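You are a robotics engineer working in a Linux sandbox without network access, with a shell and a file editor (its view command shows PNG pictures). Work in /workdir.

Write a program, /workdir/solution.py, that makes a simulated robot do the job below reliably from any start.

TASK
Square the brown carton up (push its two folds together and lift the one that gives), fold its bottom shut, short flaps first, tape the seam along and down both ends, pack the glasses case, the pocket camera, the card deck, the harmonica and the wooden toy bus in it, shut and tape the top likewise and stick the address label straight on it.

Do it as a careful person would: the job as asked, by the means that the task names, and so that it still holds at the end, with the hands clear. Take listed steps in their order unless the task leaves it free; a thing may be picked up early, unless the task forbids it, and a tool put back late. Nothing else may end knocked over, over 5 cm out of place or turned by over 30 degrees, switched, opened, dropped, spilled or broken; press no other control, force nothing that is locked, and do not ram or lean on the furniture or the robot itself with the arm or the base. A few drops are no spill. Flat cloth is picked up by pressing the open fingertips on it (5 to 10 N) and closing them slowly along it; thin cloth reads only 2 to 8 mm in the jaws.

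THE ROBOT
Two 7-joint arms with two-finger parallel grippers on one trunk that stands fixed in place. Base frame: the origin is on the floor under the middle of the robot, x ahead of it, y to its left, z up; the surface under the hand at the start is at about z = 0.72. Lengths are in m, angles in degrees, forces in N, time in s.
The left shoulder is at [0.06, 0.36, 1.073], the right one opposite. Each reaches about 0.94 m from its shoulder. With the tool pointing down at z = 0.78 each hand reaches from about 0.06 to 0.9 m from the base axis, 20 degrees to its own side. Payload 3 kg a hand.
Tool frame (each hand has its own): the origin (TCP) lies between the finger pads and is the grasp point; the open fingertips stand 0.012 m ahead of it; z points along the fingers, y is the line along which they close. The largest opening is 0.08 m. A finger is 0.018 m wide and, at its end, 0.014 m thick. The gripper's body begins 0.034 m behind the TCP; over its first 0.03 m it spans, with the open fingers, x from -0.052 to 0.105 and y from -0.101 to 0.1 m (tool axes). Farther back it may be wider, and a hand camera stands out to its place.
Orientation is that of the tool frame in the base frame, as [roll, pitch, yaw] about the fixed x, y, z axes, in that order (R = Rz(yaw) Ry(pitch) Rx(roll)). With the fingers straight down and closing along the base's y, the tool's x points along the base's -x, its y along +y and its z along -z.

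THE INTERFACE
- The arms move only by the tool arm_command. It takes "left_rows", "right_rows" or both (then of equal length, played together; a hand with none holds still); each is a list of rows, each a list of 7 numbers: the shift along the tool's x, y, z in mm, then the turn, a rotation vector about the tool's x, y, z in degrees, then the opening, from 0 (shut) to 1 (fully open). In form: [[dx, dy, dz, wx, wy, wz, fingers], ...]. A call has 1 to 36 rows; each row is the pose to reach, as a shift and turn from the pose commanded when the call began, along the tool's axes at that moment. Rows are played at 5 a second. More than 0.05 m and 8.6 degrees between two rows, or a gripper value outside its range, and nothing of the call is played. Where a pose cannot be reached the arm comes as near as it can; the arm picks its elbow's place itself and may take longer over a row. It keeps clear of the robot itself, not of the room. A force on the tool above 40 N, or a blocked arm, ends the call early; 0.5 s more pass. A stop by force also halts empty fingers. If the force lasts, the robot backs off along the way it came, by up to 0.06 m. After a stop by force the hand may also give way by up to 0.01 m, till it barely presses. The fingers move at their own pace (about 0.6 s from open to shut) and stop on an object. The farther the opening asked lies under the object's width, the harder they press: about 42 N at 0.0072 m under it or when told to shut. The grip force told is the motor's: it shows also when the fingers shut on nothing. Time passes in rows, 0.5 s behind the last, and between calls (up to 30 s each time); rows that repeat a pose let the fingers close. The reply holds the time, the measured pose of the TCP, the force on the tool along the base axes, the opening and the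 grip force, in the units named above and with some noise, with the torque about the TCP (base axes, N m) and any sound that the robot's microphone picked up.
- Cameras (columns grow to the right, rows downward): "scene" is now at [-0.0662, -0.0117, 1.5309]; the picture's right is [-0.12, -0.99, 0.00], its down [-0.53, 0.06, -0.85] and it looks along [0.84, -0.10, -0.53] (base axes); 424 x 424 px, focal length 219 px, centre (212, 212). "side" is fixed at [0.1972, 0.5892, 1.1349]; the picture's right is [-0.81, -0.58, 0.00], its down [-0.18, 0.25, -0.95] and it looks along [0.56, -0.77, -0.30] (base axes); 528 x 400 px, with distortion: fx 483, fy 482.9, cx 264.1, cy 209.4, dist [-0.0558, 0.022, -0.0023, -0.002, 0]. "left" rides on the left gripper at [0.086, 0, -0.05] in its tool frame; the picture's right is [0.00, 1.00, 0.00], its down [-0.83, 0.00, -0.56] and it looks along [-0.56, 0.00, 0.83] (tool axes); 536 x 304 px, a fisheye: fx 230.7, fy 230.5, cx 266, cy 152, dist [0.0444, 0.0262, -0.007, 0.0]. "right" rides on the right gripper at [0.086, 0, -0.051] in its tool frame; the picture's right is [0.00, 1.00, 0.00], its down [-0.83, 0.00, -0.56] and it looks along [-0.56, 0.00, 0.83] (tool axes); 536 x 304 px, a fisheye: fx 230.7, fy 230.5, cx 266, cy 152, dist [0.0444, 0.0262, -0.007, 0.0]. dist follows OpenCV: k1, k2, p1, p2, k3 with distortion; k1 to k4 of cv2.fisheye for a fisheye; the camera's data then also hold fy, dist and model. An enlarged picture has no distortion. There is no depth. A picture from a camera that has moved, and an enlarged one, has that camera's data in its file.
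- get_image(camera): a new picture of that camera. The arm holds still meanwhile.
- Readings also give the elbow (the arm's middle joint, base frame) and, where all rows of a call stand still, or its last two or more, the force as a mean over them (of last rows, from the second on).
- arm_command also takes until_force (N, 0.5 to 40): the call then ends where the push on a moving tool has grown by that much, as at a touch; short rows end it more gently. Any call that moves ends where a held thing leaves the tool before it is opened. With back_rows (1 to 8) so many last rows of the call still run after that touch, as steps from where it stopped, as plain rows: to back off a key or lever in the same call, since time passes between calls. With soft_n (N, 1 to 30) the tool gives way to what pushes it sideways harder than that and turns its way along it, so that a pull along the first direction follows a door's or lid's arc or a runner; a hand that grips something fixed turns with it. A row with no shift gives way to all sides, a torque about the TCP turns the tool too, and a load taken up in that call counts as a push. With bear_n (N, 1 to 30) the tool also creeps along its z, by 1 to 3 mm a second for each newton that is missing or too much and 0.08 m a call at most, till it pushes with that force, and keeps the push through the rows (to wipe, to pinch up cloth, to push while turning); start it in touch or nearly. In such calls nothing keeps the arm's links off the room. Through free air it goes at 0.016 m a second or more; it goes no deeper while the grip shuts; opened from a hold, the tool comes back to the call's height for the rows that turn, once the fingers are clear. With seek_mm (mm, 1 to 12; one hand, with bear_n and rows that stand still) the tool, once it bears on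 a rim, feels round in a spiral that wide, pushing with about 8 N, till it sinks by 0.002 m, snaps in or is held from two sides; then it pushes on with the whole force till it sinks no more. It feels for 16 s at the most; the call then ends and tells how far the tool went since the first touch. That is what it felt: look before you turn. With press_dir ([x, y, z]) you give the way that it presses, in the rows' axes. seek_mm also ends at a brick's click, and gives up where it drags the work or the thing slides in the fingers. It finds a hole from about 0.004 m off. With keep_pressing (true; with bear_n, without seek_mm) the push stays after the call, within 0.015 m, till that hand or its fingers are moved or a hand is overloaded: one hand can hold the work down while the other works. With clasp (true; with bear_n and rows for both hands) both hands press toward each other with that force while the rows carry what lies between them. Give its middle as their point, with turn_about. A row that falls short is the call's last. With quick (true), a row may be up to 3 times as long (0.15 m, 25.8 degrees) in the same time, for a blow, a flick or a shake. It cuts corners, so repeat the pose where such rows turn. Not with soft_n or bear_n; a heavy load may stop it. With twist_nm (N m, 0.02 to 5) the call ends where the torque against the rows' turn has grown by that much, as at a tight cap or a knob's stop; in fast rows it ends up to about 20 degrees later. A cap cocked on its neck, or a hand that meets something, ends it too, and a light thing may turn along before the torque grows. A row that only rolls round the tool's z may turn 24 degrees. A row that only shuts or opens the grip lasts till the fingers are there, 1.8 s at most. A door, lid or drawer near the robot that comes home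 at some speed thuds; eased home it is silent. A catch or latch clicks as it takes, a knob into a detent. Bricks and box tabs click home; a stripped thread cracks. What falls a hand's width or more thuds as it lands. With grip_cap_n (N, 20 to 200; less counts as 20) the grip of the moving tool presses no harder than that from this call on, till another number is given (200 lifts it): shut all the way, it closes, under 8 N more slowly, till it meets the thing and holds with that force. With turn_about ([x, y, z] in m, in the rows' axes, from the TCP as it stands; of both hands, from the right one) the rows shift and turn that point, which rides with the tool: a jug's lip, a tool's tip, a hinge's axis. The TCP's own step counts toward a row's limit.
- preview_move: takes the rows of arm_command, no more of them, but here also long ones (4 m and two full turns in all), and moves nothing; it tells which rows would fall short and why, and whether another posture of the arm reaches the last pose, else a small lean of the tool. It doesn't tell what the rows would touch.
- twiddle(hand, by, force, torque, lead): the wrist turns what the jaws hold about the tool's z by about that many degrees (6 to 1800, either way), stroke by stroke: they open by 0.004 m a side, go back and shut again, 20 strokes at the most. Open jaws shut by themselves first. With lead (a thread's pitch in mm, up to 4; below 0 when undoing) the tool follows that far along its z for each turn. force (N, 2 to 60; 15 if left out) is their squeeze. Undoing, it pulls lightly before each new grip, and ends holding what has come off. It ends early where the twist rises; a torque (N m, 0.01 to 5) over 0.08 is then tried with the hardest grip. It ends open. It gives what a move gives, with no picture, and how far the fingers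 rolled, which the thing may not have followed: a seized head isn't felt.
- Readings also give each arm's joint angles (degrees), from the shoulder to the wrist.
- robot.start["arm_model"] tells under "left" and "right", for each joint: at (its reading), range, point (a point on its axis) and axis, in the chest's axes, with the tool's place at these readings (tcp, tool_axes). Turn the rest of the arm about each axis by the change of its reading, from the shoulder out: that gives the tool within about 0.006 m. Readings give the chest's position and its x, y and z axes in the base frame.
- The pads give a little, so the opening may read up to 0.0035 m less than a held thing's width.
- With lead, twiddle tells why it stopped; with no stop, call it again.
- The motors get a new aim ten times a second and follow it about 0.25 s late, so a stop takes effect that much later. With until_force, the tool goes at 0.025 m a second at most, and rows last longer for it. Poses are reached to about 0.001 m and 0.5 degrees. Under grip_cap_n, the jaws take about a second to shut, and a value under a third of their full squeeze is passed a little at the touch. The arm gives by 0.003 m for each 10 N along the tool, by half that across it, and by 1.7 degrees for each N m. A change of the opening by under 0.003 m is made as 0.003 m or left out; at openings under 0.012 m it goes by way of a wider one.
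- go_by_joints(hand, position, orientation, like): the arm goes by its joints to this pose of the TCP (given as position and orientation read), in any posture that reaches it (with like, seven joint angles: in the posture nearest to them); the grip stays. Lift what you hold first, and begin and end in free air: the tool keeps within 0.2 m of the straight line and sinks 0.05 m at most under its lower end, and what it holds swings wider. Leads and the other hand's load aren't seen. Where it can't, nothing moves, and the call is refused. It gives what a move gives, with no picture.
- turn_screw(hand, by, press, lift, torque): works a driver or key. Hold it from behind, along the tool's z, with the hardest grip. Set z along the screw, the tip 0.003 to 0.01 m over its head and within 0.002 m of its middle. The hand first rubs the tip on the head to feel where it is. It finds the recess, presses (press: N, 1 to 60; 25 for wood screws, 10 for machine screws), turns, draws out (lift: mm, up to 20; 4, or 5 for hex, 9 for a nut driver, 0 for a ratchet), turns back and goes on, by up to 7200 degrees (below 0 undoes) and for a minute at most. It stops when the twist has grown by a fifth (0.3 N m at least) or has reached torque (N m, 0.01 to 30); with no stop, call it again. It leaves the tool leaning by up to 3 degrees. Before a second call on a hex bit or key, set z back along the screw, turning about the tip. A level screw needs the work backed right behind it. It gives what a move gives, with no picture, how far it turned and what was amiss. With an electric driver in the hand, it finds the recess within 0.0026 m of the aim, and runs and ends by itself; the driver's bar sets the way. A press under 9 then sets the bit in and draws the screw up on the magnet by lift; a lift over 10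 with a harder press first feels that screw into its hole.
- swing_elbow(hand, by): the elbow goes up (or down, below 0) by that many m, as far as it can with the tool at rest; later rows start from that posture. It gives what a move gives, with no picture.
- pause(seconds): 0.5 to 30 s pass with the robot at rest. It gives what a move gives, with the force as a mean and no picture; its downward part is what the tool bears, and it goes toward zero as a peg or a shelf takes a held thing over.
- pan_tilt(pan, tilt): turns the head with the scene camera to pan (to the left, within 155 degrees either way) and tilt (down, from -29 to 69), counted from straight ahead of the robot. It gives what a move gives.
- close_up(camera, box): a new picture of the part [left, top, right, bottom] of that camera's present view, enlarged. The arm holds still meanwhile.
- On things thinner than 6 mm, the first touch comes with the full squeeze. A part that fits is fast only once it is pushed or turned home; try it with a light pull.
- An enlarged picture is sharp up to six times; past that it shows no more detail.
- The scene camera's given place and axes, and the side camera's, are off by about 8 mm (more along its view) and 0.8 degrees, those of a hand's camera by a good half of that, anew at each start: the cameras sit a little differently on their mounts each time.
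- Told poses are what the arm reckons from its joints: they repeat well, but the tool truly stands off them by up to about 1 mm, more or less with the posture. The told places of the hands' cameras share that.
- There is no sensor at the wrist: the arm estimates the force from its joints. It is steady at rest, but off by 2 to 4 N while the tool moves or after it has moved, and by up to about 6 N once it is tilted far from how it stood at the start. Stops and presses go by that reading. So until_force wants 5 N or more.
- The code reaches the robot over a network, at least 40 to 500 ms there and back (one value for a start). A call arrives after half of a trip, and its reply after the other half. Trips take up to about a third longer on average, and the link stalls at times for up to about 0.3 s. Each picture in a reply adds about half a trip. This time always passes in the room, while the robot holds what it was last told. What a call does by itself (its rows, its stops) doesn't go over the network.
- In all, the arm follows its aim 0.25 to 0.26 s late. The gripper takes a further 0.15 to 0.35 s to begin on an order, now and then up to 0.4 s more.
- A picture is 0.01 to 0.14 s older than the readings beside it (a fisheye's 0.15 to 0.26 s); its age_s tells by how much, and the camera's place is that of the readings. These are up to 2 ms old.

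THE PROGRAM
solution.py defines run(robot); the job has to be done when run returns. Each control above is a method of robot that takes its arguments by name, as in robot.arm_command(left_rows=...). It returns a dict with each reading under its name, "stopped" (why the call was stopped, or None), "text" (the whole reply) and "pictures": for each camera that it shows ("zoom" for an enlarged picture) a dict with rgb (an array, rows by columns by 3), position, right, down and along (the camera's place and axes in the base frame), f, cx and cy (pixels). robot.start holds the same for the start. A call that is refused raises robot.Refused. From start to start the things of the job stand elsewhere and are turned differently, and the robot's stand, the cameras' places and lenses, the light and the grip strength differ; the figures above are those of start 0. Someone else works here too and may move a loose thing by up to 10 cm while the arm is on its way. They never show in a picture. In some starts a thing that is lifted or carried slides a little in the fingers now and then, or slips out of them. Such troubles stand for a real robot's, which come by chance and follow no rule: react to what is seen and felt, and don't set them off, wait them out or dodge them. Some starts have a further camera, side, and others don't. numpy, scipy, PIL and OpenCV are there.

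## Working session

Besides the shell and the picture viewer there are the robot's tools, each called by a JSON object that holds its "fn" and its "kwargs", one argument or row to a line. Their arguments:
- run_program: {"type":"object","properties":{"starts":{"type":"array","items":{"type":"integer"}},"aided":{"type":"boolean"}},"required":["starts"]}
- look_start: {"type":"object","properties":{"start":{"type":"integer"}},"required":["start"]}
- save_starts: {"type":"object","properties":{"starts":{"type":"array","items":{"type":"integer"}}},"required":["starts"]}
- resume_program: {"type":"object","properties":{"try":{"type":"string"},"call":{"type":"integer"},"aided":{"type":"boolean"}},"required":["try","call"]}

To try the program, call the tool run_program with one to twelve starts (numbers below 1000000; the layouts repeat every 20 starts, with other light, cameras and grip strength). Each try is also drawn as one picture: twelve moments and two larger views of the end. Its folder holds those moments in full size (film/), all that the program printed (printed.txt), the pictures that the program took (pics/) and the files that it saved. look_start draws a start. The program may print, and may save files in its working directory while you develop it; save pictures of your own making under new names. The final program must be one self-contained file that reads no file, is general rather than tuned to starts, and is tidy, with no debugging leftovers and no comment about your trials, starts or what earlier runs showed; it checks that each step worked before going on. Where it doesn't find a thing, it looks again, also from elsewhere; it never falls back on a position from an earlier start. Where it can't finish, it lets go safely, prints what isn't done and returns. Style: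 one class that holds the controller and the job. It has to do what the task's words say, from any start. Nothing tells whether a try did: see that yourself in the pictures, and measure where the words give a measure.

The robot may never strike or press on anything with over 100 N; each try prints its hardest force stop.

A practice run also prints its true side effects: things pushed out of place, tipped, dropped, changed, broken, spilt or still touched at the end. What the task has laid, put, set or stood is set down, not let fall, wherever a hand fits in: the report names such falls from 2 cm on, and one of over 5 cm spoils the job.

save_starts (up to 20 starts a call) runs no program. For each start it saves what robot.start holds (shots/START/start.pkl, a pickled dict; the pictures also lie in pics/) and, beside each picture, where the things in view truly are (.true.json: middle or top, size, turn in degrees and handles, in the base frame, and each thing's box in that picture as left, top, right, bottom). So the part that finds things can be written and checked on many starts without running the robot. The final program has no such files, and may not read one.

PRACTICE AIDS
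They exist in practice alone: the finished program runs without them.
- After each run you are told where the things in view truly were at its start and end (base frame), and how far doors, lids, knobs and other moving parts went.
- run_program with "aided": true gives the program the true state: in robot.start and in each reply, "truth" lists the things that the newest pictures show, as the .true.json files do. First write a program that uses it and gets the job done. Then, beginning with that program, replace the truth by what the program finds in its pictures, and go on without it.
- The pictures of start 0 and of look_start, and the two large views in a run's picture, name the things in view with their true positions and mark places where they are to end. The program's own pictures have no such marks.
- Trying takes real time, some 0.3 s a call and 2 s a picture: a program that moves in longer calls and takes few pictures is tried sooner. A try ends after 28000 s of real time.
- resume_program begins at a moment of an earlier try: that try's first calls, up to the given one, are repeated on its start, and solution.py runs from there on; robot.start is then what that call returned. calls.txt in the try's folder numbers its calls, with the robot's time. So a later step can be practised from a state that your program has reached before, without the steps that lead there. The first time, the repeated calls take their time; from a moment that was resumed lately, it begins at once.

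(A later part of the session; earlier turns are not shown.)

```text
truly, at the start (base frame, m): brown carton middle [0.708, -0.102, 0.731], turned -91.0 degrees; glasses case middle [0.878, 0.124, 0.746], turned -91.0 degrees; brown carton inside top [0.664, -0.101, 0.812], turned -91.0 degrees; pocket camera middle [0.78, 0.201, 0.743], turned -91.0 degrees; card deck middle [0.777, 0.08, 0.738], turned -91.0 degrees; harmonica middle [0.668, 0.129, 0.739], turned -91.0 degrees; wooden toy bus middle [0.69, -0.457, 0.746], turned -91.0 degrees; address label middle [0.82, -0.47, 0.804], turned -91.0 degrees; brown carton back bottom flap middle [0.613, -0.26, 0.74], turned to 0.0 degrees (shut 90.0, open 0.0); brown carton back wall middle [0.705, -0.262, 0.74], turned to 178.0 degrees (shut 90.0, open 0.0); green work board middle [0.736, -0.203, 0.724], turned -91.0 degrees; brown carton front bottom flap middle [0.617, -0.1, 0.731], turned to 0.0 degrees (shut 90.0, open 0.0); brown carton back top flap middle [0.796, -0.264, 0.74], turned to 0.0 degrees (shut 90.0, open 0.0); brown carton left bottom flap middle [0.621, -0.07, 0.737], turned to 0.0 degrees (shut 90.0, open 0.0); brown carton left wall middle [0.709, -0.072, 0.737], turned to 2.0 degrees (shut 90.0, open 0.0); brown carton front top flap middle [0.799, -0.104, 0.731], turned to 0.0 degrees (shut 90.0, open 0.0)
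truly, at the end (base frame, m): brown carton middle [0.658, -0.268, 0.781], turned 158.0 degrees; glasses case middle [0.691, -0.187, 0.749], turned -113.0 degrees; brown carton inside top [0.688, -0.192, 0.737], turned 158.0 degrees; pocket camera middle [0.612, -0.161, 0.75], turned 68.0 degrees; card deck middle [0.763, -0.223, 0.746], turned 68.0 degrees; harmonica middle [0.689, -0.193, 0.81], turned 66.0 degrees; wooden toy bus middle [0.689, -0.192, 0.783], turned 67.0 degrees; address label middle [0.673, -0.142, 0.834], turned -112.0 degrees; red tape gun middle [0.727, -0.601, 0.758], turned -4.0 degrees; top bedroom chest drawer middle [0.15, -0.771, 1.037], slid to 0.0 (shut 0.0, open 0.313)
truly, parts that move: brown carton back bottom flap turns from 90 (shut) to 0 (open) degrees: 0 at the start, 0 to 90.3 on the way, 90 at the end; brown carton back wall turns from 90 (shut) to 0 (open) degrees: 178 at the start, 45.9 to 178 on the way, 90 at the end; brown carton front bottom flap turns from 90 (shut) to 0 (open) degrees: 0 at the start, -2.7 to 90.3 on the way, 90 at the end; brown carton back top flap turns from 90 (shut) to 0 (open) degrees: 0 at the start, -69.6 to 90.3 on the way, 90.3 at the end; brown carton left bottom flap turns from 90 (shut) to 0 (open) degrees: 0 at the start, 0 to 144.3 on the way, 89.7 at the end; brown carton left wall turns from 90 (shut) to 0 (open) degrees: 2 at the start, 2 to 99.4 on the way, 90 at the end; brown carton front top flap turns from 90 (shut) to 0 (open) degrees: 0 at the start, -69.9 to 90.3 on the way, 90.2 at the end; top bedroom chest drawer slides from 0 (shut) to 313 (open) mm: 0 at the start, 0 to 0 on the way, 0 at the end
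The carton is packed, taped and labelled.

start 16: the program ran to its end; ended at 1172 s after 581 calls; force stops 0; side effects: none; picture: runs/082_start16/film.png
truly, at the start (base frame, m): brown carton middle [0.71, -0.105, 0.731], turned -91.0 degrees; glasses case middle [0.88, 0.121, 0.746], turned -91.0 degrees; brown carton inside top [0.665, -0.104, 0.812], turned -91.0 degrees; pocket camera middle [0.781, 0.198, 0.743], turned -91.0 degrees; card deck middle [0.779, 0.077, 0.738], turned -91.0 degrees; harmonica middle [0.67, 0.126, 0.739], turned -91.0 degrees; wooden toy bus middle [0.692, -0.46, 0.746], turned -91.0 degrees; address label middle [0.821, -0.473, 0.804], turned -91.0 degrees; brown carton back bottom flap middle [0.615, -0.263, 0.74], turned to 0.0 degrees (shut 90.0, open 0.0); brown carton right bottom flap middle [0.618, -0.293, 0.734], turned to -0.0 degrees (shut 90.0, open 0.0); brown carton back wall middle [0.706, -0.265, 0.74], turned to 178.0 degrees (shut 90.0, open 0.0); brown carton front bottom flap middle [0.618, -0.103, 0.731], turned to 0.0 degrees (shut 90.0, open 0.0); green work board middle [0.737, -0.206, 0.724], turned -91.0 degrees; brown carton left bottom flap middle [0.623, -0.073, 0.737], turned to 0.0 degrees (shut 90.0, open 0.0); small soap dish middle [0.785, 0.43, 0.732], turned -90.0 degrees; brown carton back top flap middle [0.797, -0.267, 0.74], turned to 0.0 degrees (shut 90.0, open 0.0)
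truly, at the end (base frame, m): brown carton middle [0.661, -0.265, 0.781], turned 156.0 degrees; glasses case middle [0.693, -0.186, 0.749], turned 66.0 degrees; brown carton inside top [0.694, -0.191, 0.737], turned 156.0 degrees; pocket camera middle [0.623, -0.153, 0.75], turned 66.0 degrees; card deck middle [0.767, -0.221, 0.746], turned 66.0 degrees; harmonica middle [0.689, -0.185, 0.81], turned 65.0 degrees; wooden toy bus middle [0.693, -0.187, 0.783], turned 67.0 degrees; address label middle [0.678, -0.14, 0.834], turned -113.0 degrees; red tape gun middle [0.729, -0.601, 0.758], turned -5.0 degrees; top bedroom chest drawer middle [0.15, -0.771, 1.037], slid to 0.0 (shut 0.0, open 0.313)
truly, parts that move: brown carton back bottom flap turns from 90 (shut) to 0 (open) degrees: 0 at the start, 0 to 90.3 on the way, 90 at the end; brown carton right bottom flap turns from 90 (shut) to 0 (open) degrees: -0 at the start, -0 to 145.5 on the way, 89.7 at the end; brown carton back wall turns from 90 (shut) to 0 (open) degrees: 178 at the start, 45.3 to 178 on the way, 90.4 at the end; brown carton front bottom flap turns from 90 (shut) to 0 (open) degrees: 0 at the start, -2.7 to 90.3 on the way, 90 at the end; brown carton left bottom flap turns from 90 (shut) to 0 (open) degrees: 0 at the start, 0 to 144.7 on the way, 89.7 at the end; brown carton back top flap turns from 90 (shut) to 0 (open) degrees: 0 at the start, -70.6 to 90.3 on the way, 90.2 at the end; top bedroom chest drawer slides from 0 (shut) to 313 (open) mm: 0 at the start, 0 to 0 on the way, 0 at the end; brown carton left wall turns from 90 (shut) to 0 (open) degrees: 2 at the start, 2 to 100.7 on the way, 89.6 at the end
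Trying again: stopped in row 5 (left hand): the held thing left the tool; the commanded pose is now the measured one
The carton is packed, taped and labelled.

start 18: the program ran to its end; ended at 1436 s after 521 calls; force stops 0; side effects: none; picture: runs/082_start18/film.png
truly, at the start (base frame, m): brown carton middle [0.711, -0.101, 0.731], turned -91.0 degrees; glasses case middle [0.879, 0.127, 0.746], turned -91.0 degrees; brown carton inside top [0.666, -0.1, 0.812], turned -91.0 degrees; pocket camera middle [0.78, 0.203, 0.743], turned -91.0 degrees; card deck middle [0.778, 0.082, 0.738], turned -91.0 degrees; harmonica middle [0.669, 0.13, 0.739], turned -91.0 degrees; wooden toy bus middle [0.696, -0.456, 0.746], turned -91.0 degrees; address label middle [0.826, -0.467, 0.804], turned -91.0 degrees; top bedroom chest drawer middle [0.15, -0.771, 1.037], slid to 0.0 (shut 0.0, open 0.313); second bedroom chest drawer middle [0.15, -0.771, 0.816], slid to 0.0 (shut 0.0, open 0.313); small soap dish middle [0.785, 0.43, 0.732], turned -90.0 degrees; brown carton left bottom flap middle [0.624, -0.07, 0.737], turned to 0.0 degrees (shut 90.0, open 0.0)
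truly, at the end (base frame, m): brown carton middle [0.607, -0.226, 0.781], turned 92.0 degrees; glasses case middle [0.688, -0.228, 0.75], turned 2.0 degrees; brown carton inside top [0.689, -0.223, 0.737], turned 92.0 degrees; pocket camera middle [0.687, -0.144, 0.75], turned -179.0 degrees; card deck middle [0.691, -0.306, 0.746], turned 0.0 degrees; harmonica middle [0.669, 0.13, 0.739], turned -91.0 degrees; wooden toy bus middle [0.765, -0.466, 0.746], turned -89.0 degrees; address label middle [0.826, -0.467, 0.804], turned -91.0 degrees; brown carton right top flap middle [0.686, -0.114, 0.869], turned to 0.2 degrees (shut 90.0, open 0.0); brown carton left top flap middle [0.692, -0.338, 0.869], turned to 0.0 degrees (shut 90.0, open 0.0); brown carton front top flap middle [0.583, -0.226, 0.865], turned to -36.1 degrees (shut 90.0, open 0.0); brown carton right wall middle [0.686, -0.114, 0.781], turned to 92.0 degrees (shut 90.0, open 0.0); brown carton left wall middle [0.692, -0.338, 0.781], turned to 92.0 degrees (shut 90.0, open 0.0); brown carton back top flap middle [0.795, -0.226, 0.865], turned to -36.6 degrees (shut 90.0, open 0.0); brown carton right bottom flap middle [0.685, -0.155, 0.734], turned to 89.8 degrees (shut 90.0, open 0.0); brown carton back wall middle [0.771, -0.226, 0.781], turned to 88.0 degrees (shut 90.0, open 0.0)
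truly, parts that move: top bedroom chest drawer slides from 0 (shut) to 313 (open) mm: 0 at the start, 0 to 0 on the way, 0 at the end; second bedroom chest drawer slides from 0 (shut) to 313 (open) mm: 0 at the start, 0 to 0 on the way, 0 at the end; brown carton left bottom flap turns from 90 (shut) to 0 (open) degrees: 0 at the start, 0 to 143.7 on the way, 89.8 at the end; brown carton right bottom flap turns from 90 (shut) to 0 (open) degrees: -0 at the start, -0 to 144.4 on the way, 89.8 at the end; brown carton right wall turns from 90 (shut) to 0 (open) degrees: 2 at the start, 2 to 134.1 on the way, 92 at the end; brown carton back bottom flap turns from 90 (shut) to 0 (open) degrees: 0 at the start, 0 to 90.3 on the way, 90.1 at the end; brown carton back wall turns from 90 (shut) to 0 (open) degrees: 178 at the start, 45.9 to 178 on the way, 88 at the end; brown carton left wall turns from 90 (shut) to 0 (open) degrees: 2 at the start, 2 to 99.9 on the way, 92 at the end
Trying again: stopped in row 9 (right hand): the held thing left the tool; the commanded pose is now the measured one
Trying again: stopped in row 5 (right hand): the held thing left the tool; the commanded pose is now the measured one
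Trying again: no clear grasp on the toy bus
Trying again: no clear grasp on the toy bus
Trying again: no clear grasp on the toy bus
Trying again: no clear grasp on the toy bus
Trying again: no clear grasp on the toy bus
Trying again: no clear grasp on the toy bus
Gave up (no clear grasp on the toy bus). Not done: pack the toy bus; pack the harmonica; fold the short top flaps; turn it for taping; fold the long top flaps; tape the top; stick the label on; take the hands away.

start 20: the program ran to its end; ended at 1297 s after 538 calls; force stops 0; side effects: none; picture: runs/082_start20/film.png
truly, at the start (base frame, m): brown carton middle [0.716, -0.115, 0.731], turned -91.0 degrees; glasses case middle [0.886, 0.111, 0.746], turned -91.0 degrees; brown carton inside top [0.671, -0.114, 0.812], turned -91.0 degrees; pocket camera middle [0.788, 0.188, 0.743], turned -91.0 degrees; card deck middle [0.785, 0.067, 0.738], turned -91.0 degrees; harmonica middle [0.676, 0.116, 0.739], turned -91.0 degrees; wooden toy bus middle [0.697, -0.47, 0.746], turned -91.0 degrees; address label middle [0.827, -0.483, 0.804], turned -91.0 degrees; brown carton back bottom flap middle [0.62, -0.273, 0.74], turned to 0.0 degrees (shut 90.0, open 0.0); brown carton back wall middle [0.712, -0.275, 0.74], turned to 178.0 degrees (shut 90.0, open 0.0); green work board middle [0.743, -0.216, 0.724], turned -91.0 degrees; brown carton front bottom flap middle [0.624, -0.113, 0.731], turned to 0.0 degrees (shut 90.0, open 0.0); brown carton left bottom flap middle [0.629, -0.083, 0.737], turned to 0.0 degrees (shut 90.0, open 0.0); brown carton back top flap middle [0.803, -0.277, 0.74], turned to 0.0 degrees (shut 90.0, open 0.0); brown carton left wall middle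 [0.716, -0.085, 0.737], turned to 2.0 degrees (shut 90.0, open 0.0); brown carton front top flap middle [0.807, -0.117, 0.731], turned to 0.0 degrees (shut 90.0, open 0.0)
truly, at the end (base frame, m): brown carton middle [0.659, -0.267, 0.781], turned 153.0 degrees; glasses case middle [0.697, -0.191, 0.749], turned 64.0 degrees; brown carton inside top [0.696, -0.194, 0.737], turned 153.0 degrees; pocket camera middle [0.625, -0.154, 0.75], turned 62.0 degrees; card deck middle [0.77, -0.227, 0.746], turned 63.0 degrees; harmonica middle [0.696, -0.192, 0.81], turned 63.0 degrees; wooden toy bus middle [0.697, -0.192, 0.783], turned 64.0 degrees; address label middle [0.684, -0.143, 0.834], turned -116.0 degrees; red tape gun middle [0.733, -0.609, 0.758], turned -3.0 degrees; top bedroom chest drawer middle [0.15, -0.771, 1.037], slid to 0.0 (shut 0.0, open 0.313)
truly, parts that move: brown carton back bottom flap turns from 90 (shut) to 0 (open) degrees: 0 at the start, 0 to 90.3 on the way, 90 at the end; brown carton back wall turns from 90 (shut) to 0 (open) degrees: 178 at the start, 45.8 to 178 on the way, 89.9 at the end; brown carton front bottom flap turns from 90 (shut) to 0 (open) degrees: 0 at the start, -2.6 to 90.3 on the way, 90 at the end; brown carton left bottom flap turns from 90 (shut) to 0 (open) degrees: 0 at the start, 0 to 145.6 on the way, 89.7 at the end; brown carton back top flap turns from 90 (shut) to 0 (open) degrees: 0 at the start, -70.7 to 90.3 on the way, 90.2 at the end; brown carton left wall turns from 90 (shut) to 0 (open) degrees: 2 at the start, 2 to 98.9 on the way, 90.1 at the end; brown carton front top flap turns from 90 (shut) to 0 (open) degrees: 0 at the start, -70.9 to 90.3 on the way, 90.1 at the end; top bedroom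 chest drawer slides from 0 (shut) to 313 (open) mm: 0 at the start, 0 to 0 on the way, 0 at the end
The carton is packed, taped and labelled.

start 21: the program ran to its end; ended at 1246 s after 570 calls; force stops 0; side effects: none; picture: runs/082_start21/film.png
truly, at the start (base frame, m): brown carton middle [0.705, -0.11, 0.731], turned -90.0 degrees; glasses case middle [0.87, 0.12, 0.746], turned -90.0 degrees; brown carton inside top [0.66, -0.11, 0.812], turned -90.0 degrees; pocket camera middle [0.77, 0.195, 0.743], turned -90.0 degrees; card deck middle [0.77, 0.074, 0.738], turned -90.0 degrees; harmonica middle [0.66, 0.12, 0.739], turned -90.0 degrees; wooden toy bus middle [0.695, -0.465, 0.746], turned -90.0 degrees; address label middle [0.825, -0.475, 0.804], turned -90.0 degrees; top bedroom chest drawer middle [0.15, -0.771, 1.037], slid to 0.0 (shut 0.0, open 0.313); brown carton left bottom flap middle [0.618, -0.08, 0.737], turned to 0.0 degrees (shut 90.0, open 0.0); brown carton left wall middle [0.705, -0.08, 0.737], turned to 2.0 degrees (shut 90.0, open 0.0); second bedroom chest drawer middle [0.15, -0.771, 0.816], slid to 0.0 (shut 0.0, open 0.313); small soap dish middle [0.785, 0.43, 0.732], turned -90.0 degrees; brown carton front bottom flap middle [0.614, -0.11, 0.731], turned to 0.0 degrees (shut 90.0, open 0.0); brown carton left top flap middle [0.792, -0.08, 0.737], turned to 0.0 degrees (shut 90.0, open 0.0); shampoo bottle middle [0.89, 0.435, 0.764], turned -90.0 degrees
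truly, at the end (base frame, m): brown carton middle [0.657, -0.264, 0.781], turned 156.0 degrees; glasses case middle [0.69, -0.191, 0.749], turned -115.0 degrees; brown carton inside top [0.69, -0.189, 0.737], turned 156.0 degrees; pocket camera middle [0.622, -0.151, 0.75], turned -118.0 degrees; card deck middle [0.767, -0.222, 0.746], turned 64.0 degrees; harmonica middle [0.694, -0.191, 0.81], turned 64.0 degrees; wooden toy bus middle [0.696, -0.189, 0.783], turned 66.0 degrees; address label middle [0.675, -0.138, 0.834], turned -114.0 degrees; red tape gun middle [0.734, -0.605, 0.758], turned -2.0 degrees; top bedroom chest drawer middle [0.15, -0.771, 1.037], slid to 0.0 (shut 0.0, open 0.313)
truly, parts that move: top bedroom chest drawer slides from 0 (shut) to 313 (open) mm: 0 at the start, 0 to 0 on the way, 0 at the end; brown carton left bottom flap turns from 90 (shut) to 0 (open) degrees: 0 at the start, 0 to 145.6 on the way, 89.7 at the end; brown carton left wall turns from 90 (shut) to 0 (open) degrees: 2 at the start, 2 to 99.2 on the way, 91.6 at the end; second bedroom chest drawer slides from 0 (shut) to 313 (open) mm: 0 at the start, 0 to 0 on the way, 0 at the end; brown carton front bottom flap turns from 90 (shut) to 0 (open) degrees: 0 at the start, -2.6 to 90.3 on the way, 90 at the end; brown carton left top flap turns from 90 (shut) to 0 (open) degrees: 0 at the start, 0 to 144 on the way, 90 at the end; brown carton right bottom flap turns from 90 (shut) to 0 (open) degrees: -0 at the start, -0 to 144.8 on the way, 89.7 at the end; brown carton right wall turns from 90 (shut) to 0 (open) degrees: 2 at the start, 2 to 92.3 on the way, 91.6 at the end
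Trying again: stopped in row 6 (left hand): the force on the tool changed by as much as was asked; the commanded pose now lies on the row's line, as far along as the tool got
Trying again: no clear grasp on the pocket camera
The carton is packed, taped and labelled.
```

```bash
cd /workdir; python w/sum.py runs/082_* | cut -c1-200
```

```text
## 082_start10
  6  TAPE True [0.74 0.77 0.79 0.8 0.88 0.24 0.97] rrrrrrrrrrrrs
  11  inside pocket camera False 0.09
  11  NOT FOUND pocket camera None ERR None truth {'name': 'pocket camera', 'centre': [0.682, -0.14, 0.75], 'size': [0.094, 0.055, 0.028], 'yaw': 0.0, 'tilt': 0, 'foot_top_z':
  11  NOT FOUND pocket camera None ERR None truth {'name': 'pocket camera', 'centre': [0.682, -0.14, 0.75], 'size': [0.094, 0.055, 0.028], 'yaw': 0.0, 'tilt': 0, 'foot_top_z':
  18  TAPE True [0.77 0.8 0.83 0.84 0.89 0.29 0.44] rrrrrrrrrrrrs
  19  found label [0.8299 -0.4675 -0.1227] ERR [12.9 0.5 -0.1] 
  19  NOT FOUND tape gun [0.6757 -0.6147 -0.6004] ERR [-0. -0.5 0.4] truth {'name': 'red tape gun', 'centre': [0.724, -0.598, 0.758], 'size': [0.307, 0.125, 0.058], 'yaw': -1.
  19  LABEL True [1. 1. 1. 0. 0. 0. 1. 1. 1. 0. 0. 0.]
  19  truth label [0.68, -0.133, 0.834] yaw -114.0 tilt 0 [0.833, 0.835]
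  carton maxerr [1.  1.4 0.6 2.8 4.7 2.3 2.6 2.3] min share 0.73 big F ['32:push_folds:34', '32:push_folds:32']
## 082_start12
  6  TAPE True [0.76 0.78 0.8 0.82 0.89 0.27 0.93] rrrrrrrrrrrrs
  11  inside pocket camera False 0.03
  11  NOT FOUND pocket camera None ERR None truth {'name': 'pocket camera', 'centre': [0.684, -0.146, 0.75], 'size': [0.094, 0.055, 0.028], 'yaw': 1.0, 'tilt': 0, 'foot_top_z'
  11  NOT FOUND pocket camera None ERR None truth {'name': 'pocket camera', 'centre': [0.684, -0.146, 0.75], 'size': [0.094, 0.055, 0.028], 'yaw': 1.0, 'tilt': 0, 'foot_top_z'
  18  TAPE True [0.79 0.81 0.83 0.84 0.88 0.23 0.65] rrrrrrrrrrrrs
  19  found label [0.8373 -0.4749 0.3946] ERR [12.3 0.1 0.4] 
  19  NOT FOUND tape gun [0.6838 -0.6249 -0.4104] ERR [-0.9 0.3 0.6] truth {'name': 'red tape gun', 'centre': [0.733, -0.609, 0.758], 'size': [0.307, 0.125, 0.058], 'yaw': -1.
  19  LABEL True [1. 1. 1. 0. 0. 0. 1. 1. 1. 0. 0. 0.]
  19  truth label [0.675, -0.145, 0.834] yaw -113.0 tilt 0 [0.833, 0.834]
  carton maxerr [1.6 2.  0.5 1.3 2.7 2.7 2.9 2.8] min share 0.75 big F ['33:push_folds:30']
## 082_start13
  6  found toy bus [0.694 -0.514 89.9023] ERR [-1. -9. -0.1] 
  6  TAPE True [0.74 0.77 0.78 0.78 0.81 0.31 1.05] rrrrrrrrrrrrs
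  11  TROUBLE 11 RuntimeError('no proper hold on the pocket camera')
  13  found tape gun [0.6821 -0.6483 -13.5988] ERR [-2.6 12.5 -8.6] 
  18  TAPE True [0.77 0.8 0.84 0.84 0.86 0.29 0.32] rrrrrrrrrrrrs
  19  NOT FOUND tape gun [0.6836 -0.6622 -5.2186] ERR [-4.2 0.2 4.8] truth {'name': 'red tape gun', 'centre': [0.738, -0.654, 0.758], 'size': [0.307, 0.125, 0.058], 'yaw': -10
  19  LABEL True [1. 1. 1. 0. 0. 0. 1. 1. 1. 0. 0. 0.04]
  19  truth label [0.677, -0.141, 0.834] yaw -113.0 tilt 0 [0.833, 0.834]
  carton maxerr [2.5 1.4 1.5 2.8 3.3 2.6 5.7 2.9] min share 0.64 big F ['33:push_folds:35', '33:push_folds:33']
## 082_start15
  6  TAPE True [0.74 0.8 0.82 0.84 0.88 0.22 0.97] rrrrrrrrrrrrrrs
  10  found pocket camera [0.7832 0.213 88.3676] ERR [3.2 12. -0.6] 
  13  found tape gun [0.6734 -0.598 -13.9575] ERR [-2.8 16.5 -11.] 
  18  TAPE True [0.79 0.79 0.85 0.86 0.87 0.23 0.56] rrrrrrrrrrrrrs
  19  found tape gun [0.681 -0.6212 0.3827] ERR [3.1 -6.6 4.4] 
  19  LABEL True [1. 1. 1. 0. 0. 0. 1. 1. 1. 0. 0. 0.]
  19  truth label [0.673, -0.142, 0.834] yaw -112.0 tilt 0 [0.833, 0.834]
  carton maxerr [1.7 1.4 0.8 0.8 1.3 2.5 2.2 2.8] min share 0.71 big F ['33:push_folds:33', '33:push_folds:32']
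## 082_start16
  6  TAPE True [0.75 0.77 0.78 0.8 0.85 0.2 0.84] rrrrrrrrrrrrs
  12 311 take  stopped in row 5 (left hand): the held thing left the tool
  12  TROUBLE 12 RuntimeError('stopped in row 5 (left hand): the held thing left the tool
  13  found tape gun [0.6766 -0.6028 -12.4737] ERR [-0.1 12. -7.5] 
  18  TAPE True [0.77 0.78 0.8 0.82 0.86 0.28 0.37] rrrrrrrrrrrrrs
  19  found label [0.834 -0.4713 -1.1016] ERR [13. 1.7 -0.1] 
  19  found tape gun [0.6844 -0.6195 0.1603] ERR [4.7 -5.8 5.2] 
  19  LABEL True [1. 1. 1. 0. 0. 0. 1. 1. 1. 0. 0. 0.]
  19  truth label [0.678, -0.14, 0.834] yaw -113.0 tilt 0 [0.833, 0.835]
  carton maxerr [2.3 3.2 0.5 1.3 3.7 2.7 3.2 2.6] min share 0.77 big F ['33:push_folds:31', '33:push_folds:34']
## 082_start18
  6  TAPE True [0.75 0.77 0.78 0.81 0.87 0.3 0.77] rrrrrrrrrrrrs
  10  found pocket camera [0.7785 0.2142 89.5952] ERR [-1.5 11.2 0.6] 
  11 281 lay_in  heard: thud / stopped in row 9 (right hand): the held thing left the tool
  11  TROUBLE 11 RuntimeError('stopped in row 9 (right hand): the held thing left the tool
  11 324 take  stopped in row 5 (right hand): the held thing left the tool
  11  TROUBLE 11 RuntimeError('stopped in row 5 (right hand): the held thing left the tool
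  13  TROUBLE 13 RuntimeError('no clear grasp on the toy bus')
  13  TROUBLE 13 RuntimeError('no clear grasp on the toy bus')
  13  TROUBLE 13 RuntimeError('no clear grasp on the toy bus')
  13  TROUBLE 13 RuntimeError('no clear grasp on the toy bus')
  13  TROUBLE 13 RuntimeError('no clear grasp on the toy bus')
  13  TROUBLE 13 RuntimeError('no clear grasp on the toy bus')
  13  TROUBLE 13 RuntimeError(RuntimeError('no clear grasp on the toy bus'))
  carton maxerr [1.6 2.2 0.5 2.1 2.  2.5 1.9 3. ] min share 0.77 big F ['34:push_folds:31', '34:push_folds:31']
## 082_start20
  6  found toy bus [0.6968 -0.4766 88.2204] ERR [-0.2 -6.6 -0.8] 
  6  TAPE True [0.77 0.78 0.74 0.7 0.74 0.21 1.15] rrrrrrrrrrrrs
  10  found pocket camera [0.7906 0.1975 88.5979] ERR [2.6 9.5 -0.4] 
  13  NOT FOUND tape gun [0.6788 -0.6249 -1.9394] ERR [-1.7 0.4 0.1] truth {'name': 'red tape gun', 'centre': [0.729, -0.61, 0.758], 'size': [0.307, 0.125, 0.058], 'yaw': -2.0
  18  TAPE True [0.8 0.82 0.84 0.84 0.83 0.26 0.62] rrrrrrrrrrrrrs
  19  LABEL True [1. 1. 1. 0. 0. 0. 1. 1. 1. 0. 0. 0.]
  19  truth label [0.684, -0.143, 0.834] yaw -116.0 tilt 0 [0.833, 0.834]
  carton maxerr [1.9 2.2 1.  2.  3.2 2.7 3.3 3.5] min share 0.61 big F ['33:push_folds:32', '33:push_folds:32']
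## 082_start21
  6  TAPE True [0.76 0.79 0.81 0.82 0.84 0.22 1.07] rrrrrrrrrrrrs
  11  TROUBLE 11 RuntimeError("stopped in row 6 (left hand): the force on the tool changed by as much as was asked
  11  TROUBLE 11 RuntimeError('no clear grasp on the pocket camera')
  18  TAPE True [0.77 0.78 0.84 0.88 0.86 0.22 0.34] rrrrrrrrrrrrrs
  19  LABEL True [1. 1. 1. 0. 0. 0. 1. 1. 1. 0. 0. 0.12]
  19  truth label [0.675, -0.138, 0.834] yaw -114.0 tilt 0 [0.833, 0.834]
  carton maxerr [1.5 3.1 1.3 2.4 3.4 2.7 2.4 2.4] min share 0.73 big F ['33:push_folds:30']
## 082_start4
  6  TAPE True [0.77 0.8 0.82 0.83 0.9 0.22 0.98] rrrrrrrrrrrrs
  10  found pocket camera [0.7855 0.2037 90.4111] ERR [0.5 10.7 1.4] 
  13  NOT FOUND tape gun [0.6818 -0.6224 -1.3209] ERR [-1.7 -0.5 4.7] truth {'name': 'red tape gun', 'centre': [0.733, -0.61, 0.758], 'size': [0.307, 0.125, 0.058], 'yaw': -6.
  13 354 lay_in  heard: thud / stopped in row 9 (right hand): the held thing left the tool
  13  TROUBLE 13 RuntimeError('stopped in row 9 (right hand): the held thing left the tool
  13  NOT FOUND tape gun [0.6848 -0.6218 -6.2991] ERR [1.3 0.1 -0.3] truth {'name': 'red tape gun', 'centre': [0.733, -0.61, 0.758], 'size': [0.307, 0.125, 0.058], 'yaw': -6.0
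  13  TROUBLE 13 RuntimeError('stopped in row 3 (right hand): the arm was blocked (forearm on something outside)
  14  TROUBLE 14 RuntimeError('no proper hold on the harmonica')
  18  TAPE True [0.79 0.81 0.84 0.86 0.89 0.18 0.39] rrrrrrrrrrrrrrs
  19  NOT FOUND tape gun [0.6846 -0.6229 -6.4405] ERR [-3.7 -0.9 0.6] truth {'name': 'red tape gun', 'centre': [0.738, -0.611, 0.758], 'size': [0.307, 0.125, 0.058], 'yaw': -7
  19  LABEL True [1. 1. 1. 0. 0. 0. 1. 1. 1. 0. 0. 0.]
  19  truth label [0.68, -0.138, 0.834] yaw -114.0 tilt 0 [0.833, 0.834]
  carton maxerr [1.5 2.8 0.6 2.9 3.1 2.  3.2 3.1] min share 0.74 big F ['33:push_folds:32', '33:push_folds:31']
## 082_start6
  6  TAPE True [0.76 0.78 0.81 0.83 0.88 0.21 0.91] rrrrrrrrrrrrs
  18  TAPE True [0.78 0.81 0.84 0.86 0.89 0.16 0.43] rrrrrrrrrrrrs
  19  LABEL True [1. 1. 1. 0. 0. 0. 1. 1. 1. 0. 0. 0.]
  19  truth label [0.671, -0.14, 0.834] yaw -113.0 tilt 0 [0.833, 0.834]
  carton maxerr [1.4 1.4 0.8 1.2 2.2 3.  2.3 2.1] min share 0.74 big F ['32:push_folds:36', '32:push_folds:32']
## 082_start8
  6  TAPE True [0.73 0.78 0.79 0.81 0.88 0.25 1.01] rrrrrrrrrrrrs
  18  TAPE True [0.76 0.78 0.83 0.84 0.87 0.25 0.31] rrrrrrrrrrrrrs
  19  found tape gun [0.6921 -0.6294 0.5316] ERR [4.8 -10.4 7.5] 
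  19  LABEL True [1. 1. 1. 0. 0. 0. 1. 1. 1. 0. 0. 0.]
  19  truth label [0.673, -0.138, 0.834] yaw -114.0 tilt 0 [0.833, 0.834]
  carton maxerr [1.  1.4 0.6 2.6 3.5 2.5 2.1 2.7] min share 0.70 big F ['33:push_folds:34', '33:push_folds:34']
## 082_start9
  6  TAPE True [0.74 0.77 0.74 0.72 0.76 0.26 0.9] rrrrrrrrrrrrs
  11  inside pocket camera False 0.0
  11  NOT FOUND pocket camera None ERR None truth {'name': 'pocket camera', 'centre': [0.683, -0.141, 0.75], 'size': [0.094, 0.055, 0.028], 'yaw': 0.0, 'tilt': 0, 'foot_top_z'
  11  NOT FOUND pocket camera None ERR None truth {'name': 'pocket camera', 'centre': [0.683, -0.141, 0.75], 'size': [0.094, 0.055, 0.028], 'yaw': 0.0, 'tilt': 0, 'foot_top_z'
  13  NOT FOUND tape gun [0.6785 -0.6053 -0.7346] ERR [1.8 -0.1 0.3] truth {'name': 'red tape gun', 'centre': [0.725, -0.589, 0.758], 'size': [0.307, 0.125, 0.058], 'yaw': -1.
  18  TAPE True [0.77 0.8 0.83 0.85 0.86 0.28 0.22] rrrrrrrrrrrrrs
  19  found label [0.8322 -0.4586 -0.0689] ERR [12.2 1.4 -0.1] 
  19  NOT FOUND tape gun [0.6777 -0.6057 -0.8184] ERR [0. 0.5 0.2] truth {'name': 'red tape gun', 'centre': [0.726, -0.59, 0.758], 'size': [0.307, 0.125, 0.058], 'yaw': -1.0, 
  19  LABEL True [1. 1. 1. 0. 0. 0. 1. 1. 1. 0. 0. 0.]
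  19  truth label [0.672, -0.136, 0.834] yaw -114.0 tilt 0 [0.833, 0.834]
  carton maxerr [2.1 2.4 0.7 2.9 3.9 2.3 3.  2.4] min share 0.66 big F ['33:push_folds:35', '33:push_folds:33']
```

```bash
cd /workdir; cat w/lg.sh; sed -n '/===== 13/,/===== 14/p' runs/082_start4/log.txt | grep -v get_image | sed 's/  */ /g' | cut -c1-170 | sed -n 8,75p
```

```text
#!/bin/bash
# lg.sh RUNDIR pattern : compact log lines
grep -E "$2" /workdir/runs/$1/log.txt | grep -v ":wait" | sed -E 's/ t=[0-9]+//; s/\[ +/[/g; s/ +/ /g; s/\. / /g; s/\.\]/]/g; s/0\.([0-9]{3})[0-9]* /.\1 /g; s/; the commanded pose.*//' | cut -c1-${3:-170}
348 approach:wait t=762 |l p[0.5418 0.4399 1.0193] F[-1. -1. -1.] g0.0799 |r p[ 0.6806 -0.4812 0.866 ] F[-1. -1. 1.] g0.0610
 found toy bus [ 0.6977 -0.4659 89.1977] ERR [-0.3 -0.9 0.2] 
 found toy bus [ 0.6983 -0.466 89.6223] ERR [ 0.3 -1. 0.6] 
350 take t=764 |r p[ 0.6987 -0.466 0.8173] F[ 1. -1. 2.] g0.0610 q-5,35,-4,111,54,25,30
351 take t=766 |r p[ 0.6981 -0.4654 0.7616] F[-1. 1. 1.] g0.0610 q-8,42,0,108,58,21,25
352 take t=769 |r p[ 0.6985 -0.4657 0.7633] F[-1. 2. 5.] g0.0348 q-8,42,0,108,58,21,25
353 take t=771 |r p[ 0.6982 -0.4651 0.8207] F[-1. -0. -1.] g0.0324 q-5,34,-4,112,53,25,31
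354 lay_in t=773 |r p[ 0.6961 -0.4164 0.9874] F[-1. -1. 1.] g0.0024 q4,16,-11,113,25,42,45 ## heard: thud / stopped in row 9 (right hand): the held thing left the tool; t
 TROUBLE 13 RuntimeError('stopped in row 9 (right hand): the held thing left the tool; the commanded pose is now the measured one')
355 back_off:wait t=774 |l p[0.5415 0.4398 1.0195] F[-2. 0. -0.] g0.0799 |r p[ 0.6961 -0.4165 0.9873] F[ 0. -0. 1.] g0.0000
356 back_off t=776 |l p[0.5406 0.4413 1.0193] F[-1. 0. -1.] g0.0799 q11,-7,-20,134,-2,52,-37
357 back_off t=778 |l p[0.5401 0.4411 1.0592] F[-0. 0. -1.] g0.0799 q10,-10,-19,131,-3,58,-36
358 back_off t=779 |l p[0.5402 0.4411 1.0591] F[ 0. 0. -1.] g0.0799 q10,-10,-19,131,-3,58,-36
359 back_off:wait t=780 |l p[0.5402 0.4411 1.0591] F[ 0. 0. -1.] g0.0799 |r p[ 0.6961 -0.4165 0.9873] F[ 0. -0. 1.] g0.0000
360 back_off t=782 |r p[ 0.6961 -0.4165 0.9873] F[ 1. -0. 1.] g0.0101 q4,16,-11,113,25,42,45
361 back_off t=783 |r p[ 0.687 -0.4247 1.0261] F[-0. -2. 1.] g0.0101 q3,12,-12,113,22,46,46
362 back_off t=784 |r p[ 0.6871 -0.4245 1.0259] F[ 0. -2. 1.] g0.0101 q3,12,-12,113,22,46,46
363 see_carton t=790 |l p[ 0.6678 -0.0493 1.0157] F[-1. 0. -1.] g0.0799 q31,36,3,73,-2,70,-54 |r p[ 0.6675 -0.3897 1.0145] F[ 0. -2. 0.] g0.0799 q-3,13,1,109,0,56,-92
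364 settle:wait t=791 |l p[ 0.6677 -0.0491 1.0155] F[-1. 0. -1.] g0.0799 |r p[ 0.6675 -0.3899 1.0142] F[ 0. -2. 1.] g0.0799
367 close_up scene
 seen carton upright [ 0.687 -0.22 92.266 87.192 -36.114 -0.087 -35.194 -2.472] shares [0.79] ERR upright [ 0. 0.8 0.2 -2.8 -0.3 -0.1 0.2 -2.1] 0.9s
368 search t=793 |l p[ 0.6677 -0.0491 1.0154] F[-1. 0. -1.] g0.0799 q31,36,3,73,-2,69,-54 |r p[ 0.6675 -0.3899 1.0142] F[ 0. -2. 1.] g0.0799 q-3,13,1,109,0,56,-92
369 look_around t=797 |l p[0.6608 0.1003 1.0008] F[ 0. 0. -2.] g0.0799 q31,29,-11,86,10,76,17 |r p[ 0.6602 -0.4509 1.0003] F[-0. 0. 0.] g0.0799 q0,21,-10,98,2,72,-10
370 settle:wait t=798 |l p[0.6608 0.1003 1.0009] F[ 0. 0. -2.] g0.0799 |r p[ 0.6601 -0.4511 1.0003] F[-0. 1. 0.] g0.0799
373 look_around t=801 |l p[0.7207 0.1194 0.9913] F[-1. -1. -1.] g0.0799 q23,33,-3,82,-2,66,-58 |r p[ 0.7208 -0.5006 0.9907] F[ 0. -0. -2.] g0.0799 q-10,26,0,94,-5,59,-88
374 settle:wait t=802 |l p[0.7205 0.1198 0.9912] F[-1. -1. -1.] g0.0799 |r p[ 0.7204 -0.5004 0.9903] F[-0. 1. -2.] g0.0799
377 look_around t=806 |l p[0.6512 0.1001 0.9403] F[ 0. 1. -2.] g0.0799 q26,46,-9,66,16,98,15 |r p[ 0.6503 -0.4805 0.9402] F[ 1. -1. -1.] g0.0799 q1,38,-14,81,1,92,-13
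378 settle:wait t=808 |l p[0.6508 0.0998 0.9407] F[-0. 0. -1.] g0.0799 |r p[ 0.6503 -0.4805 0.9399] F[ 1. -1. -1.] g0.0799
381 look_around t=812 |l p[0.6908 0.0407 0.9811] F[-1. -0. -1.] g0.0799 q39,33,-20,87,33,62,80 |r p[ 0.6904 -0.4613 0.9795] F[-1. 2. 0.] g0.0799 q4,27,-21,95,26,70,48
382 settle:wait t=813 |l p[0.6908 0.0406 0.9809] F[-1. -1. -1.] g0.0799 |r p[ 0.6904 -0.4612 0.9796] F[-1. 1. -0.] g0.0799
 found tape gun [ 0.6848 -0.6218 -6.2991] ERR [ 1.3 0.1 -0.3] 
 found label [ 0.8281 -0.4778 -0.9526] ERR [0.1 0.2 0. ] 
 found toy bus [ 0.7183 -0.4346 104.2651] ERR [ 0.3 -0.6 0.3] 
 found harmonica [ 0.674 0.1197 88.8292] ERR [ 0. -0.3 -0.2] 
385 aim t=841 |l p[0.5403 0.4409 1.0196] F[ 0. 0. -2.] g0.0799 q21,-7,-30,134,-4,51,-36
386 approach t=863 |r p[ 0.7181 -0.4344 0.9904] F[-1. -2. 1.] g0.0799 q-6,15,0,118,-6,20,-114
387 approach:wait t=864 |l p[0.5406 0.4408 1.0193] F[-0. 0. -2.] g0.0799 |r p[ 0.7181 -0.4343 0.9903] F[-1. -2. 1.] g0.0799
 found toy bus [ 0.7184 -0.4335 104.0767] ERR [0.4 0.5 0.1] 
 NOT FOUND tape gun [ 0.6848 -0.6218 -6.2991] ERR [ 1.3 0.1 -0.3] truth {'name': 'red tape gun', 'centre': [0.733, -0.61, 0.758], 'size': [0.307, 0.125, 0.058], 'yaw': -6
389 approach t=882 |r p[ 0.6959 -0.4279 0.8672] F[-2. -2. 1.] g0.0610 q-2,27,-4,124,-7,3,-111
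390 approach:wait t=883 |l p[0.5407 0.4408 1.0193] F[-0. 0. -0.] g0.0799 |r p[ 0.6956 -0.4284 0.8667] F[-0. -2. 0.] g0.0610
 found toy bus [ 0.7179 -0.4355 104.1735] ERR [-0.1 -1.5 0.2] 
 found toy bus [ 0.7185 -0.4349 104.2108] ERR [ 0.5 -0.9 0.2] 
392 take t=900 |r p[ 0.7189 -0.4344 0.8175] F[-0. -2. 1.] g0.0610 q-3,36,-3,117,-8,1,-111
393 take t=902 |r p[ 0.7206 -0.4356 0.8038] F[ 0. -1. 1.] g0.0610 q-3,38,-3,116,-8,0,-110 ## the right forearm leant on something, up to 42 N / stopped in row 3 (right ha
 TROUBLE 13 RuntimeError('stopped in row 3 (right hand): the arm was blocked (forearm on something outside); the commanded pose is now the measured one')
394 back_off:wait t=903 |l p[0.5408 0.4407 1.0191] F[-1. -1. -0.] g0.0799 |r p[ 0.7204 -0.4358 0.8038] F[ 1. -1. -0.] g0.0610
395 back_off t=904 |l p[0.5408 0.4407 1.0191] F[-1. -1. -0.] g0.0799 q21,-7,-30,134,-5,52,-35
396 back_off t=905 |l p[0.5405 0.4405 1.0585] F[-1. 0. -1.] g0.0799 q20,-11,-29,131,-6,58,-34
397 back_off t=907 |l p[0.5406 0.4407 1.0597] F[-0. 0. -1.] g0.0799 q20,-11,-29,131,-6,58,-34
398 back_off:wait t=908 |l p[0.5406 0.4407 1.0597] F[-0. 0. -1.] g0.0799 |r p[ 0.7204 -0.4358 0.8038] F[ 1. -1. 0.] g0.0610
399 back_off t=909 |r p[ 0.7204 -0.4358 0.8038] F[ 1. -1. 0.] g0.0710 q-3,38,-4,116,-8,0,-110
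400 back_off t=911 |r p[ 0.7034 -0.4318 0.8405] F[ 1. -0. 0.] g0.0710 q-3,31,-4,121,-9,1,-110
401 back_off t=913 |r p[ 0.704 -0.4319 0.9744] F[-0. -2. 1.] g0.0710 q-7,15,0,122,-8,16,-113
402 see_carton t=916 |l p[ 0.6677 -0.0496 1.0139] F[-1. 0. -2.] g0.0799 q38,37,-6,73,3,70,-57 |r p[ 0.6672 -0.3897 1.0143] F[0. 0. 0.] g0.0799 q-4,13,1,109,0,57,-92
403 settle:wait t=918 |l p[ 0.667 -0.0492 1.0137] F[-1. -0. -2.] g0.0799 |r p[ 0.6672 -0.39 1.0143] F[ 0. -0. 1.] g0.0799
406 close_up scene
 seen carton upright [ 0.695 -0.216 92.977 87.067 -36.32 -0.203 -35.429 -2.392] shares [0.78] ERR upright [ 0.2 0.9 0.2 -2.9 -0.4 -0.2 -0. -2. ] 1.0s
407 aim t=935 |l p[0.5414 0.4402 1.0191] F[-1. 0. -0.] g0.0799 q16,-7,-26,134,-3,52,-36
408 approach t=949 |r p[ 0.7182 -0.4351 0.9903] F[-1. -1. 0.] g0.0799 q-8,17,2,112,-10,34,-125
409 approach:wait t=950 |l p[0.5414 0.4401 1.0192] F[-0. 0. -2.] g0.0799 |r p[ 0.7182 -0.435 0.9904] F[-0. -1. 0.] g0.0799
 found toy bus [ 0.7192 -0.4343 105.1039] ERR [ 1.2 -0.3 1.1] 
 found tape gun [ 0.685 -0.622 -5.8993] ERR [ 1.5 -0.1 0.1] 
411 approach t=966 |r p[ 0.705 -0.4276 0.8668] F[ 1. -0. 2.] g0.0610 q-4,28,-1,117,-13,19,-122
412 approach:wait t=968 |l p[0.5414 0.4401 1.0192] F[-0. -0. -1.] g0.0799 |r p[ 0.7046 -0.428 0.8666] F[ 1. -1. 1.] g0.0610
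 found toy bus [ 0.7184 -0.4332 104.0582] ERR [0.4 0.8 0.1] 
 found toy bus [ 0.7188 -0.4344 104.6234] ERR [ 0.8 -0.4 0.6] 
414 take t=981 |r p[ 0.7186 -0.4345 0.8141] F[-2. -1. 2.] g0.0610 q-4,36,-2,112,-14,15,-121
```

```bash
cd /workdir; sed -n '/===== 11/,/===== 12/p' runs/082_start21/log.txt | grep -v get_image | sed 's/  */ /g' | cut -c1-150 | sed -n 1,36p; echo; sed -n '/===== 13/,/===== 14/p' runs/082_start18/log.txt | grep -v get_image | sed 's/  */ /g' | cut -c1-150 | sed -n 1,14p
```

```text
===== 11 pack the pocket camera calls 228
229 aim t=502 |r p[ 0.5407 -0.6406 1.1005] F[ 1. 1. -1.] g0.0800 q-13,0,-16,113,0,65,-60
230 approach t=508 |l p[0.7715 0.1973 0.9898] F[-0. 0. -0.] g0.0800 q25,37,-21,79,30,66,85
231 approach:wait t=509 |l p[0.7715 0.1974 0.9899] F[ 0. 0. -0.] g0.0800 |r p[ 0.5406 -0.6405 1.1007] F[ 0. 1. -1.] g0.0800
 found pocket camera [ 0.7688 0.1982 89.8773] ERR [-1.2 3.2 -0.1] 
 found glasses case [ 0.8702 0.1205 89.9537] ERR [ 0.2 0.5 -0. ] 
 found harmonica [ 0.6601 0.1212 90.0015] ERR [0.1 1.2 0. ] 
233 approach t=512 |l p[0.769 0.2123 0.8562] F[ 1. -0. -2.] g0.0800 q23,46,-18,83,35,54,78
234 approach:wait t=513 |l p[0.7691 0.2124 0.8564] F[ 1. -0. -2.] g0.0800 |r p[ 0.5406 -0.6405 1.1007] F[ 0. 0. -1.] g0.0800
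 found pocket camera [ 0.7718 0.1973 89.6933] ERR [ 1.8 2.3 -0.3] 
 found pocket camera [ 0.7721 0.1975 89.6074] ERR [ 2.1 2.5 -0.4] 
236 take t=515 |l p[0.7727 0.1979 0.8041] F[ 1. 0. -1.] g0.0800 q23,53,-16,80,37,50,78
237 take t=517 |l p[0.7722 0.1977 0.761 ] F[1. 1. 1.] g0.0800 q22,57,-15,78,38,48,77 ## stopped in row 6 (left hand): the force on the tool changed by
 TROUBLE 11 RuntimeError("stopped in row 6 (left hand): the force on the tool changed by as much as was asked; the commanded pose now lies on the row'
238 back_off:wait t=518 |l p[0.7722 0.1975 0.7611] F[1. 1. 1.] g0.0800 |r p[ 0.5407 -0.6403 1.1006] F[ 0. 1. -1.] g0.0800
239 back_off t=520 |l p[0.7722 0.1975 0.7611] F[1. 1. 1.] g0.0800 q22,57,-15,78,38,47,77
240 back_off t=521 |l p[0.7722 0.2073 0.799 ] F[ 0. -0. -1.] g0.0800 q22,53,-16,81,37,50,77
241 back_off t=524 |l p[0.7715 0.2078 0.9724] F[ 1. 2. -1.] g0.0800 q23,38,-20,80,30,64,84
242 back_off:wait t=525 |l p[0.7715 0.2078 0.9723] F[ 1. 2. -1.] g0.0800 |r p[ 0.5407 -0.6403 1.1006] F[-0. 1. -0.] g0.0800
243 back_off t=526 |r p[ 0.5407 -0.6403 1.1006] F[-0. 1. -0.] g0.0800 q-13,0,-16,113,0,65,-60
244 back_off t=527 |r p[ 0.5405 -0.6404 1.141 ] F[ 1. 1. -0.] g0.0800 q-13,-1,-16,109,0,71,-59
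245 back_off t=528 |r p[ 0.5405 -0.6405 1.1409] F[ 1. 1. -0.] g0.0800 q-13,-1,-16,109,0,71,-59
246 see_carton t=534 |l p[ 0.665 -0.0506 1.0127] F[2. 2. 0.] g0.0800 q29,36,6,74,-4,69,-54 |r p[ 0.6683 -0.3909 1.0124] F[0. 1. 0.] g0.0800 q-1,13,-1,
247 settle:wait t=535 |l p[ 0.6651 -0.0502 1.0128] F[2. 2. 1.] g0.0800 |r p[ 0.6682 -0.3912 1.0126] F[1. 1. 1.] g0.0800
250 close_up scene
 seen carton upright [ 0.687 -0.221 92.077 87.682 -35.985 0.083 -35.31 -2.19 ] shares [0.83] ERR upright [-0.4 1.1 -0.2 -2.3 -0.4 0.1 0.3 -2.4] 1.0s
251 aim t=539 |r p[ 0.5409 -0.6405 1.1015] F[-0. 1. 0.] g0.0800 q-14,0,-16,113,0,65,-60
252 approach t=544 |l p[0.7716 0.1975 0.9891] F[ 1. 1. -1.] g0.0800 q22,38,-18,77,28,68,80
253 approach:wait t=546 |l p[0.7717 0.1978 0.9891] F[ 1. 1. -1.] g0.0800 |r p[ 0.5404 -0.6398 1.1008] F[ 0. -0. -0.] g0.0800
 found pocket camera [ 0.7109 0.1422 90.4024] ERR [-3.1 2.2 -0.6] 
 found glasses case [ 0.87 0.1206 89.4761] ERR [ 0. 0.6 -0.5] 
 found harmonica [ 0.6617 0.1214 88.9973] ERR [ 1.7 1.4 -1. ] 
255 approach t=577 |l p[0.7102 0.17 0.8575] F[1. 1. 1.] g0.0800 q34,39,-21,96,18,46,71
256 approach:wait t=578 |l p[0.71 0.1694 0.858 ] F[ 0. -0. 2.] g0.0800 |r p[ 0.5402 -0.6401 1.1009] F[-1. 0. -1.] g0.0800
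 found pocket camera [ 0.7139 0.1421 90.1396] ERR [-0.1 2.1 -0.9] 
 found pocket camera [ 0.7143 0.1397 90.4792] ERR [ 0.3 -0.3 -0.5] 

===== 13 pack the toy bus calls 429
430 aim t=1132 |r p[ 0.5399 -0.6401 1.0996] F[ 0. -1. 1.] g0.0800 q-21,0,-9,114,0,65,-60
 TROUBLE 13 RuntimeError('no clear grasp on the toy bus')
431 back_off:wait t=1133 |l p[ 0.669 -0.0577 1.013 ] F[-1. 0. -0.] g0.0800 |r p[ 0.5401 -0.6401 1.0996] F[-1. -1. 0.] g0.0800
432 back_off t=1135 |l p[ 0.669 -0.0577 1.013 ] F[-1. 0. -0.] g0.0800 q35,38,0,70,0,71,-55
433 back_off t=1137 |l p[ 0.6688 -0.0577 1.0528] F[-1. -0. -2.] g0.0800 q34,37,0,66,0,76,-55
434 back_off t=1138 |l p[ 0.6688 -0.0578 1.0528] F[-1. -0. -2.] g0.0800 q34,37,0,66,0,76,-55
435 back_off:wait t=1140 |l p[ 0.6688 -0.0577 1.0528] F[-1. -0. -1.] g0.0800 |r p[ 0.54 -0.6402 1.0996] F[-0. -1. 0.] g0.0800
436 back_off t=1142 |r p[ 0.54 -0.6402 1.0996] F[-0. -1. 1.] g0.0800 q-21,0,-9,114,0,65,-60
437 back_off t=1144 |r p[ 0.5399 -0.6402 1.1399] F[-1. 0. 0.] g0.0800 q-21,-1,-9,109,0,71,-60
438 back_off t=1145 |r p[ 0.5399 -0.6403 1.1398] F[-1. 0. 0.] g0.0800 q-21,-1,-9,109,0,71,-60
439 see_carton t=1148 |l p[ 0.6686 -0.0574 1.0133] F[-0. -1. -1.] g0.0800 q34,38,0,70,0,71,-55 |r p[ 0.668 -0.3964 1.0137] F[-1. -1. 1.] g0.0800 q-8,1
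440 settle:wait t=1150 |l p[ 0.6686 -0.0575 1.0133] F[-0. -1. -1.] g0.0800 |r p[ 0.6677 -0.3969 1.0138] F[-0. -1. 1.] g0.0800
443 close_up scene
```

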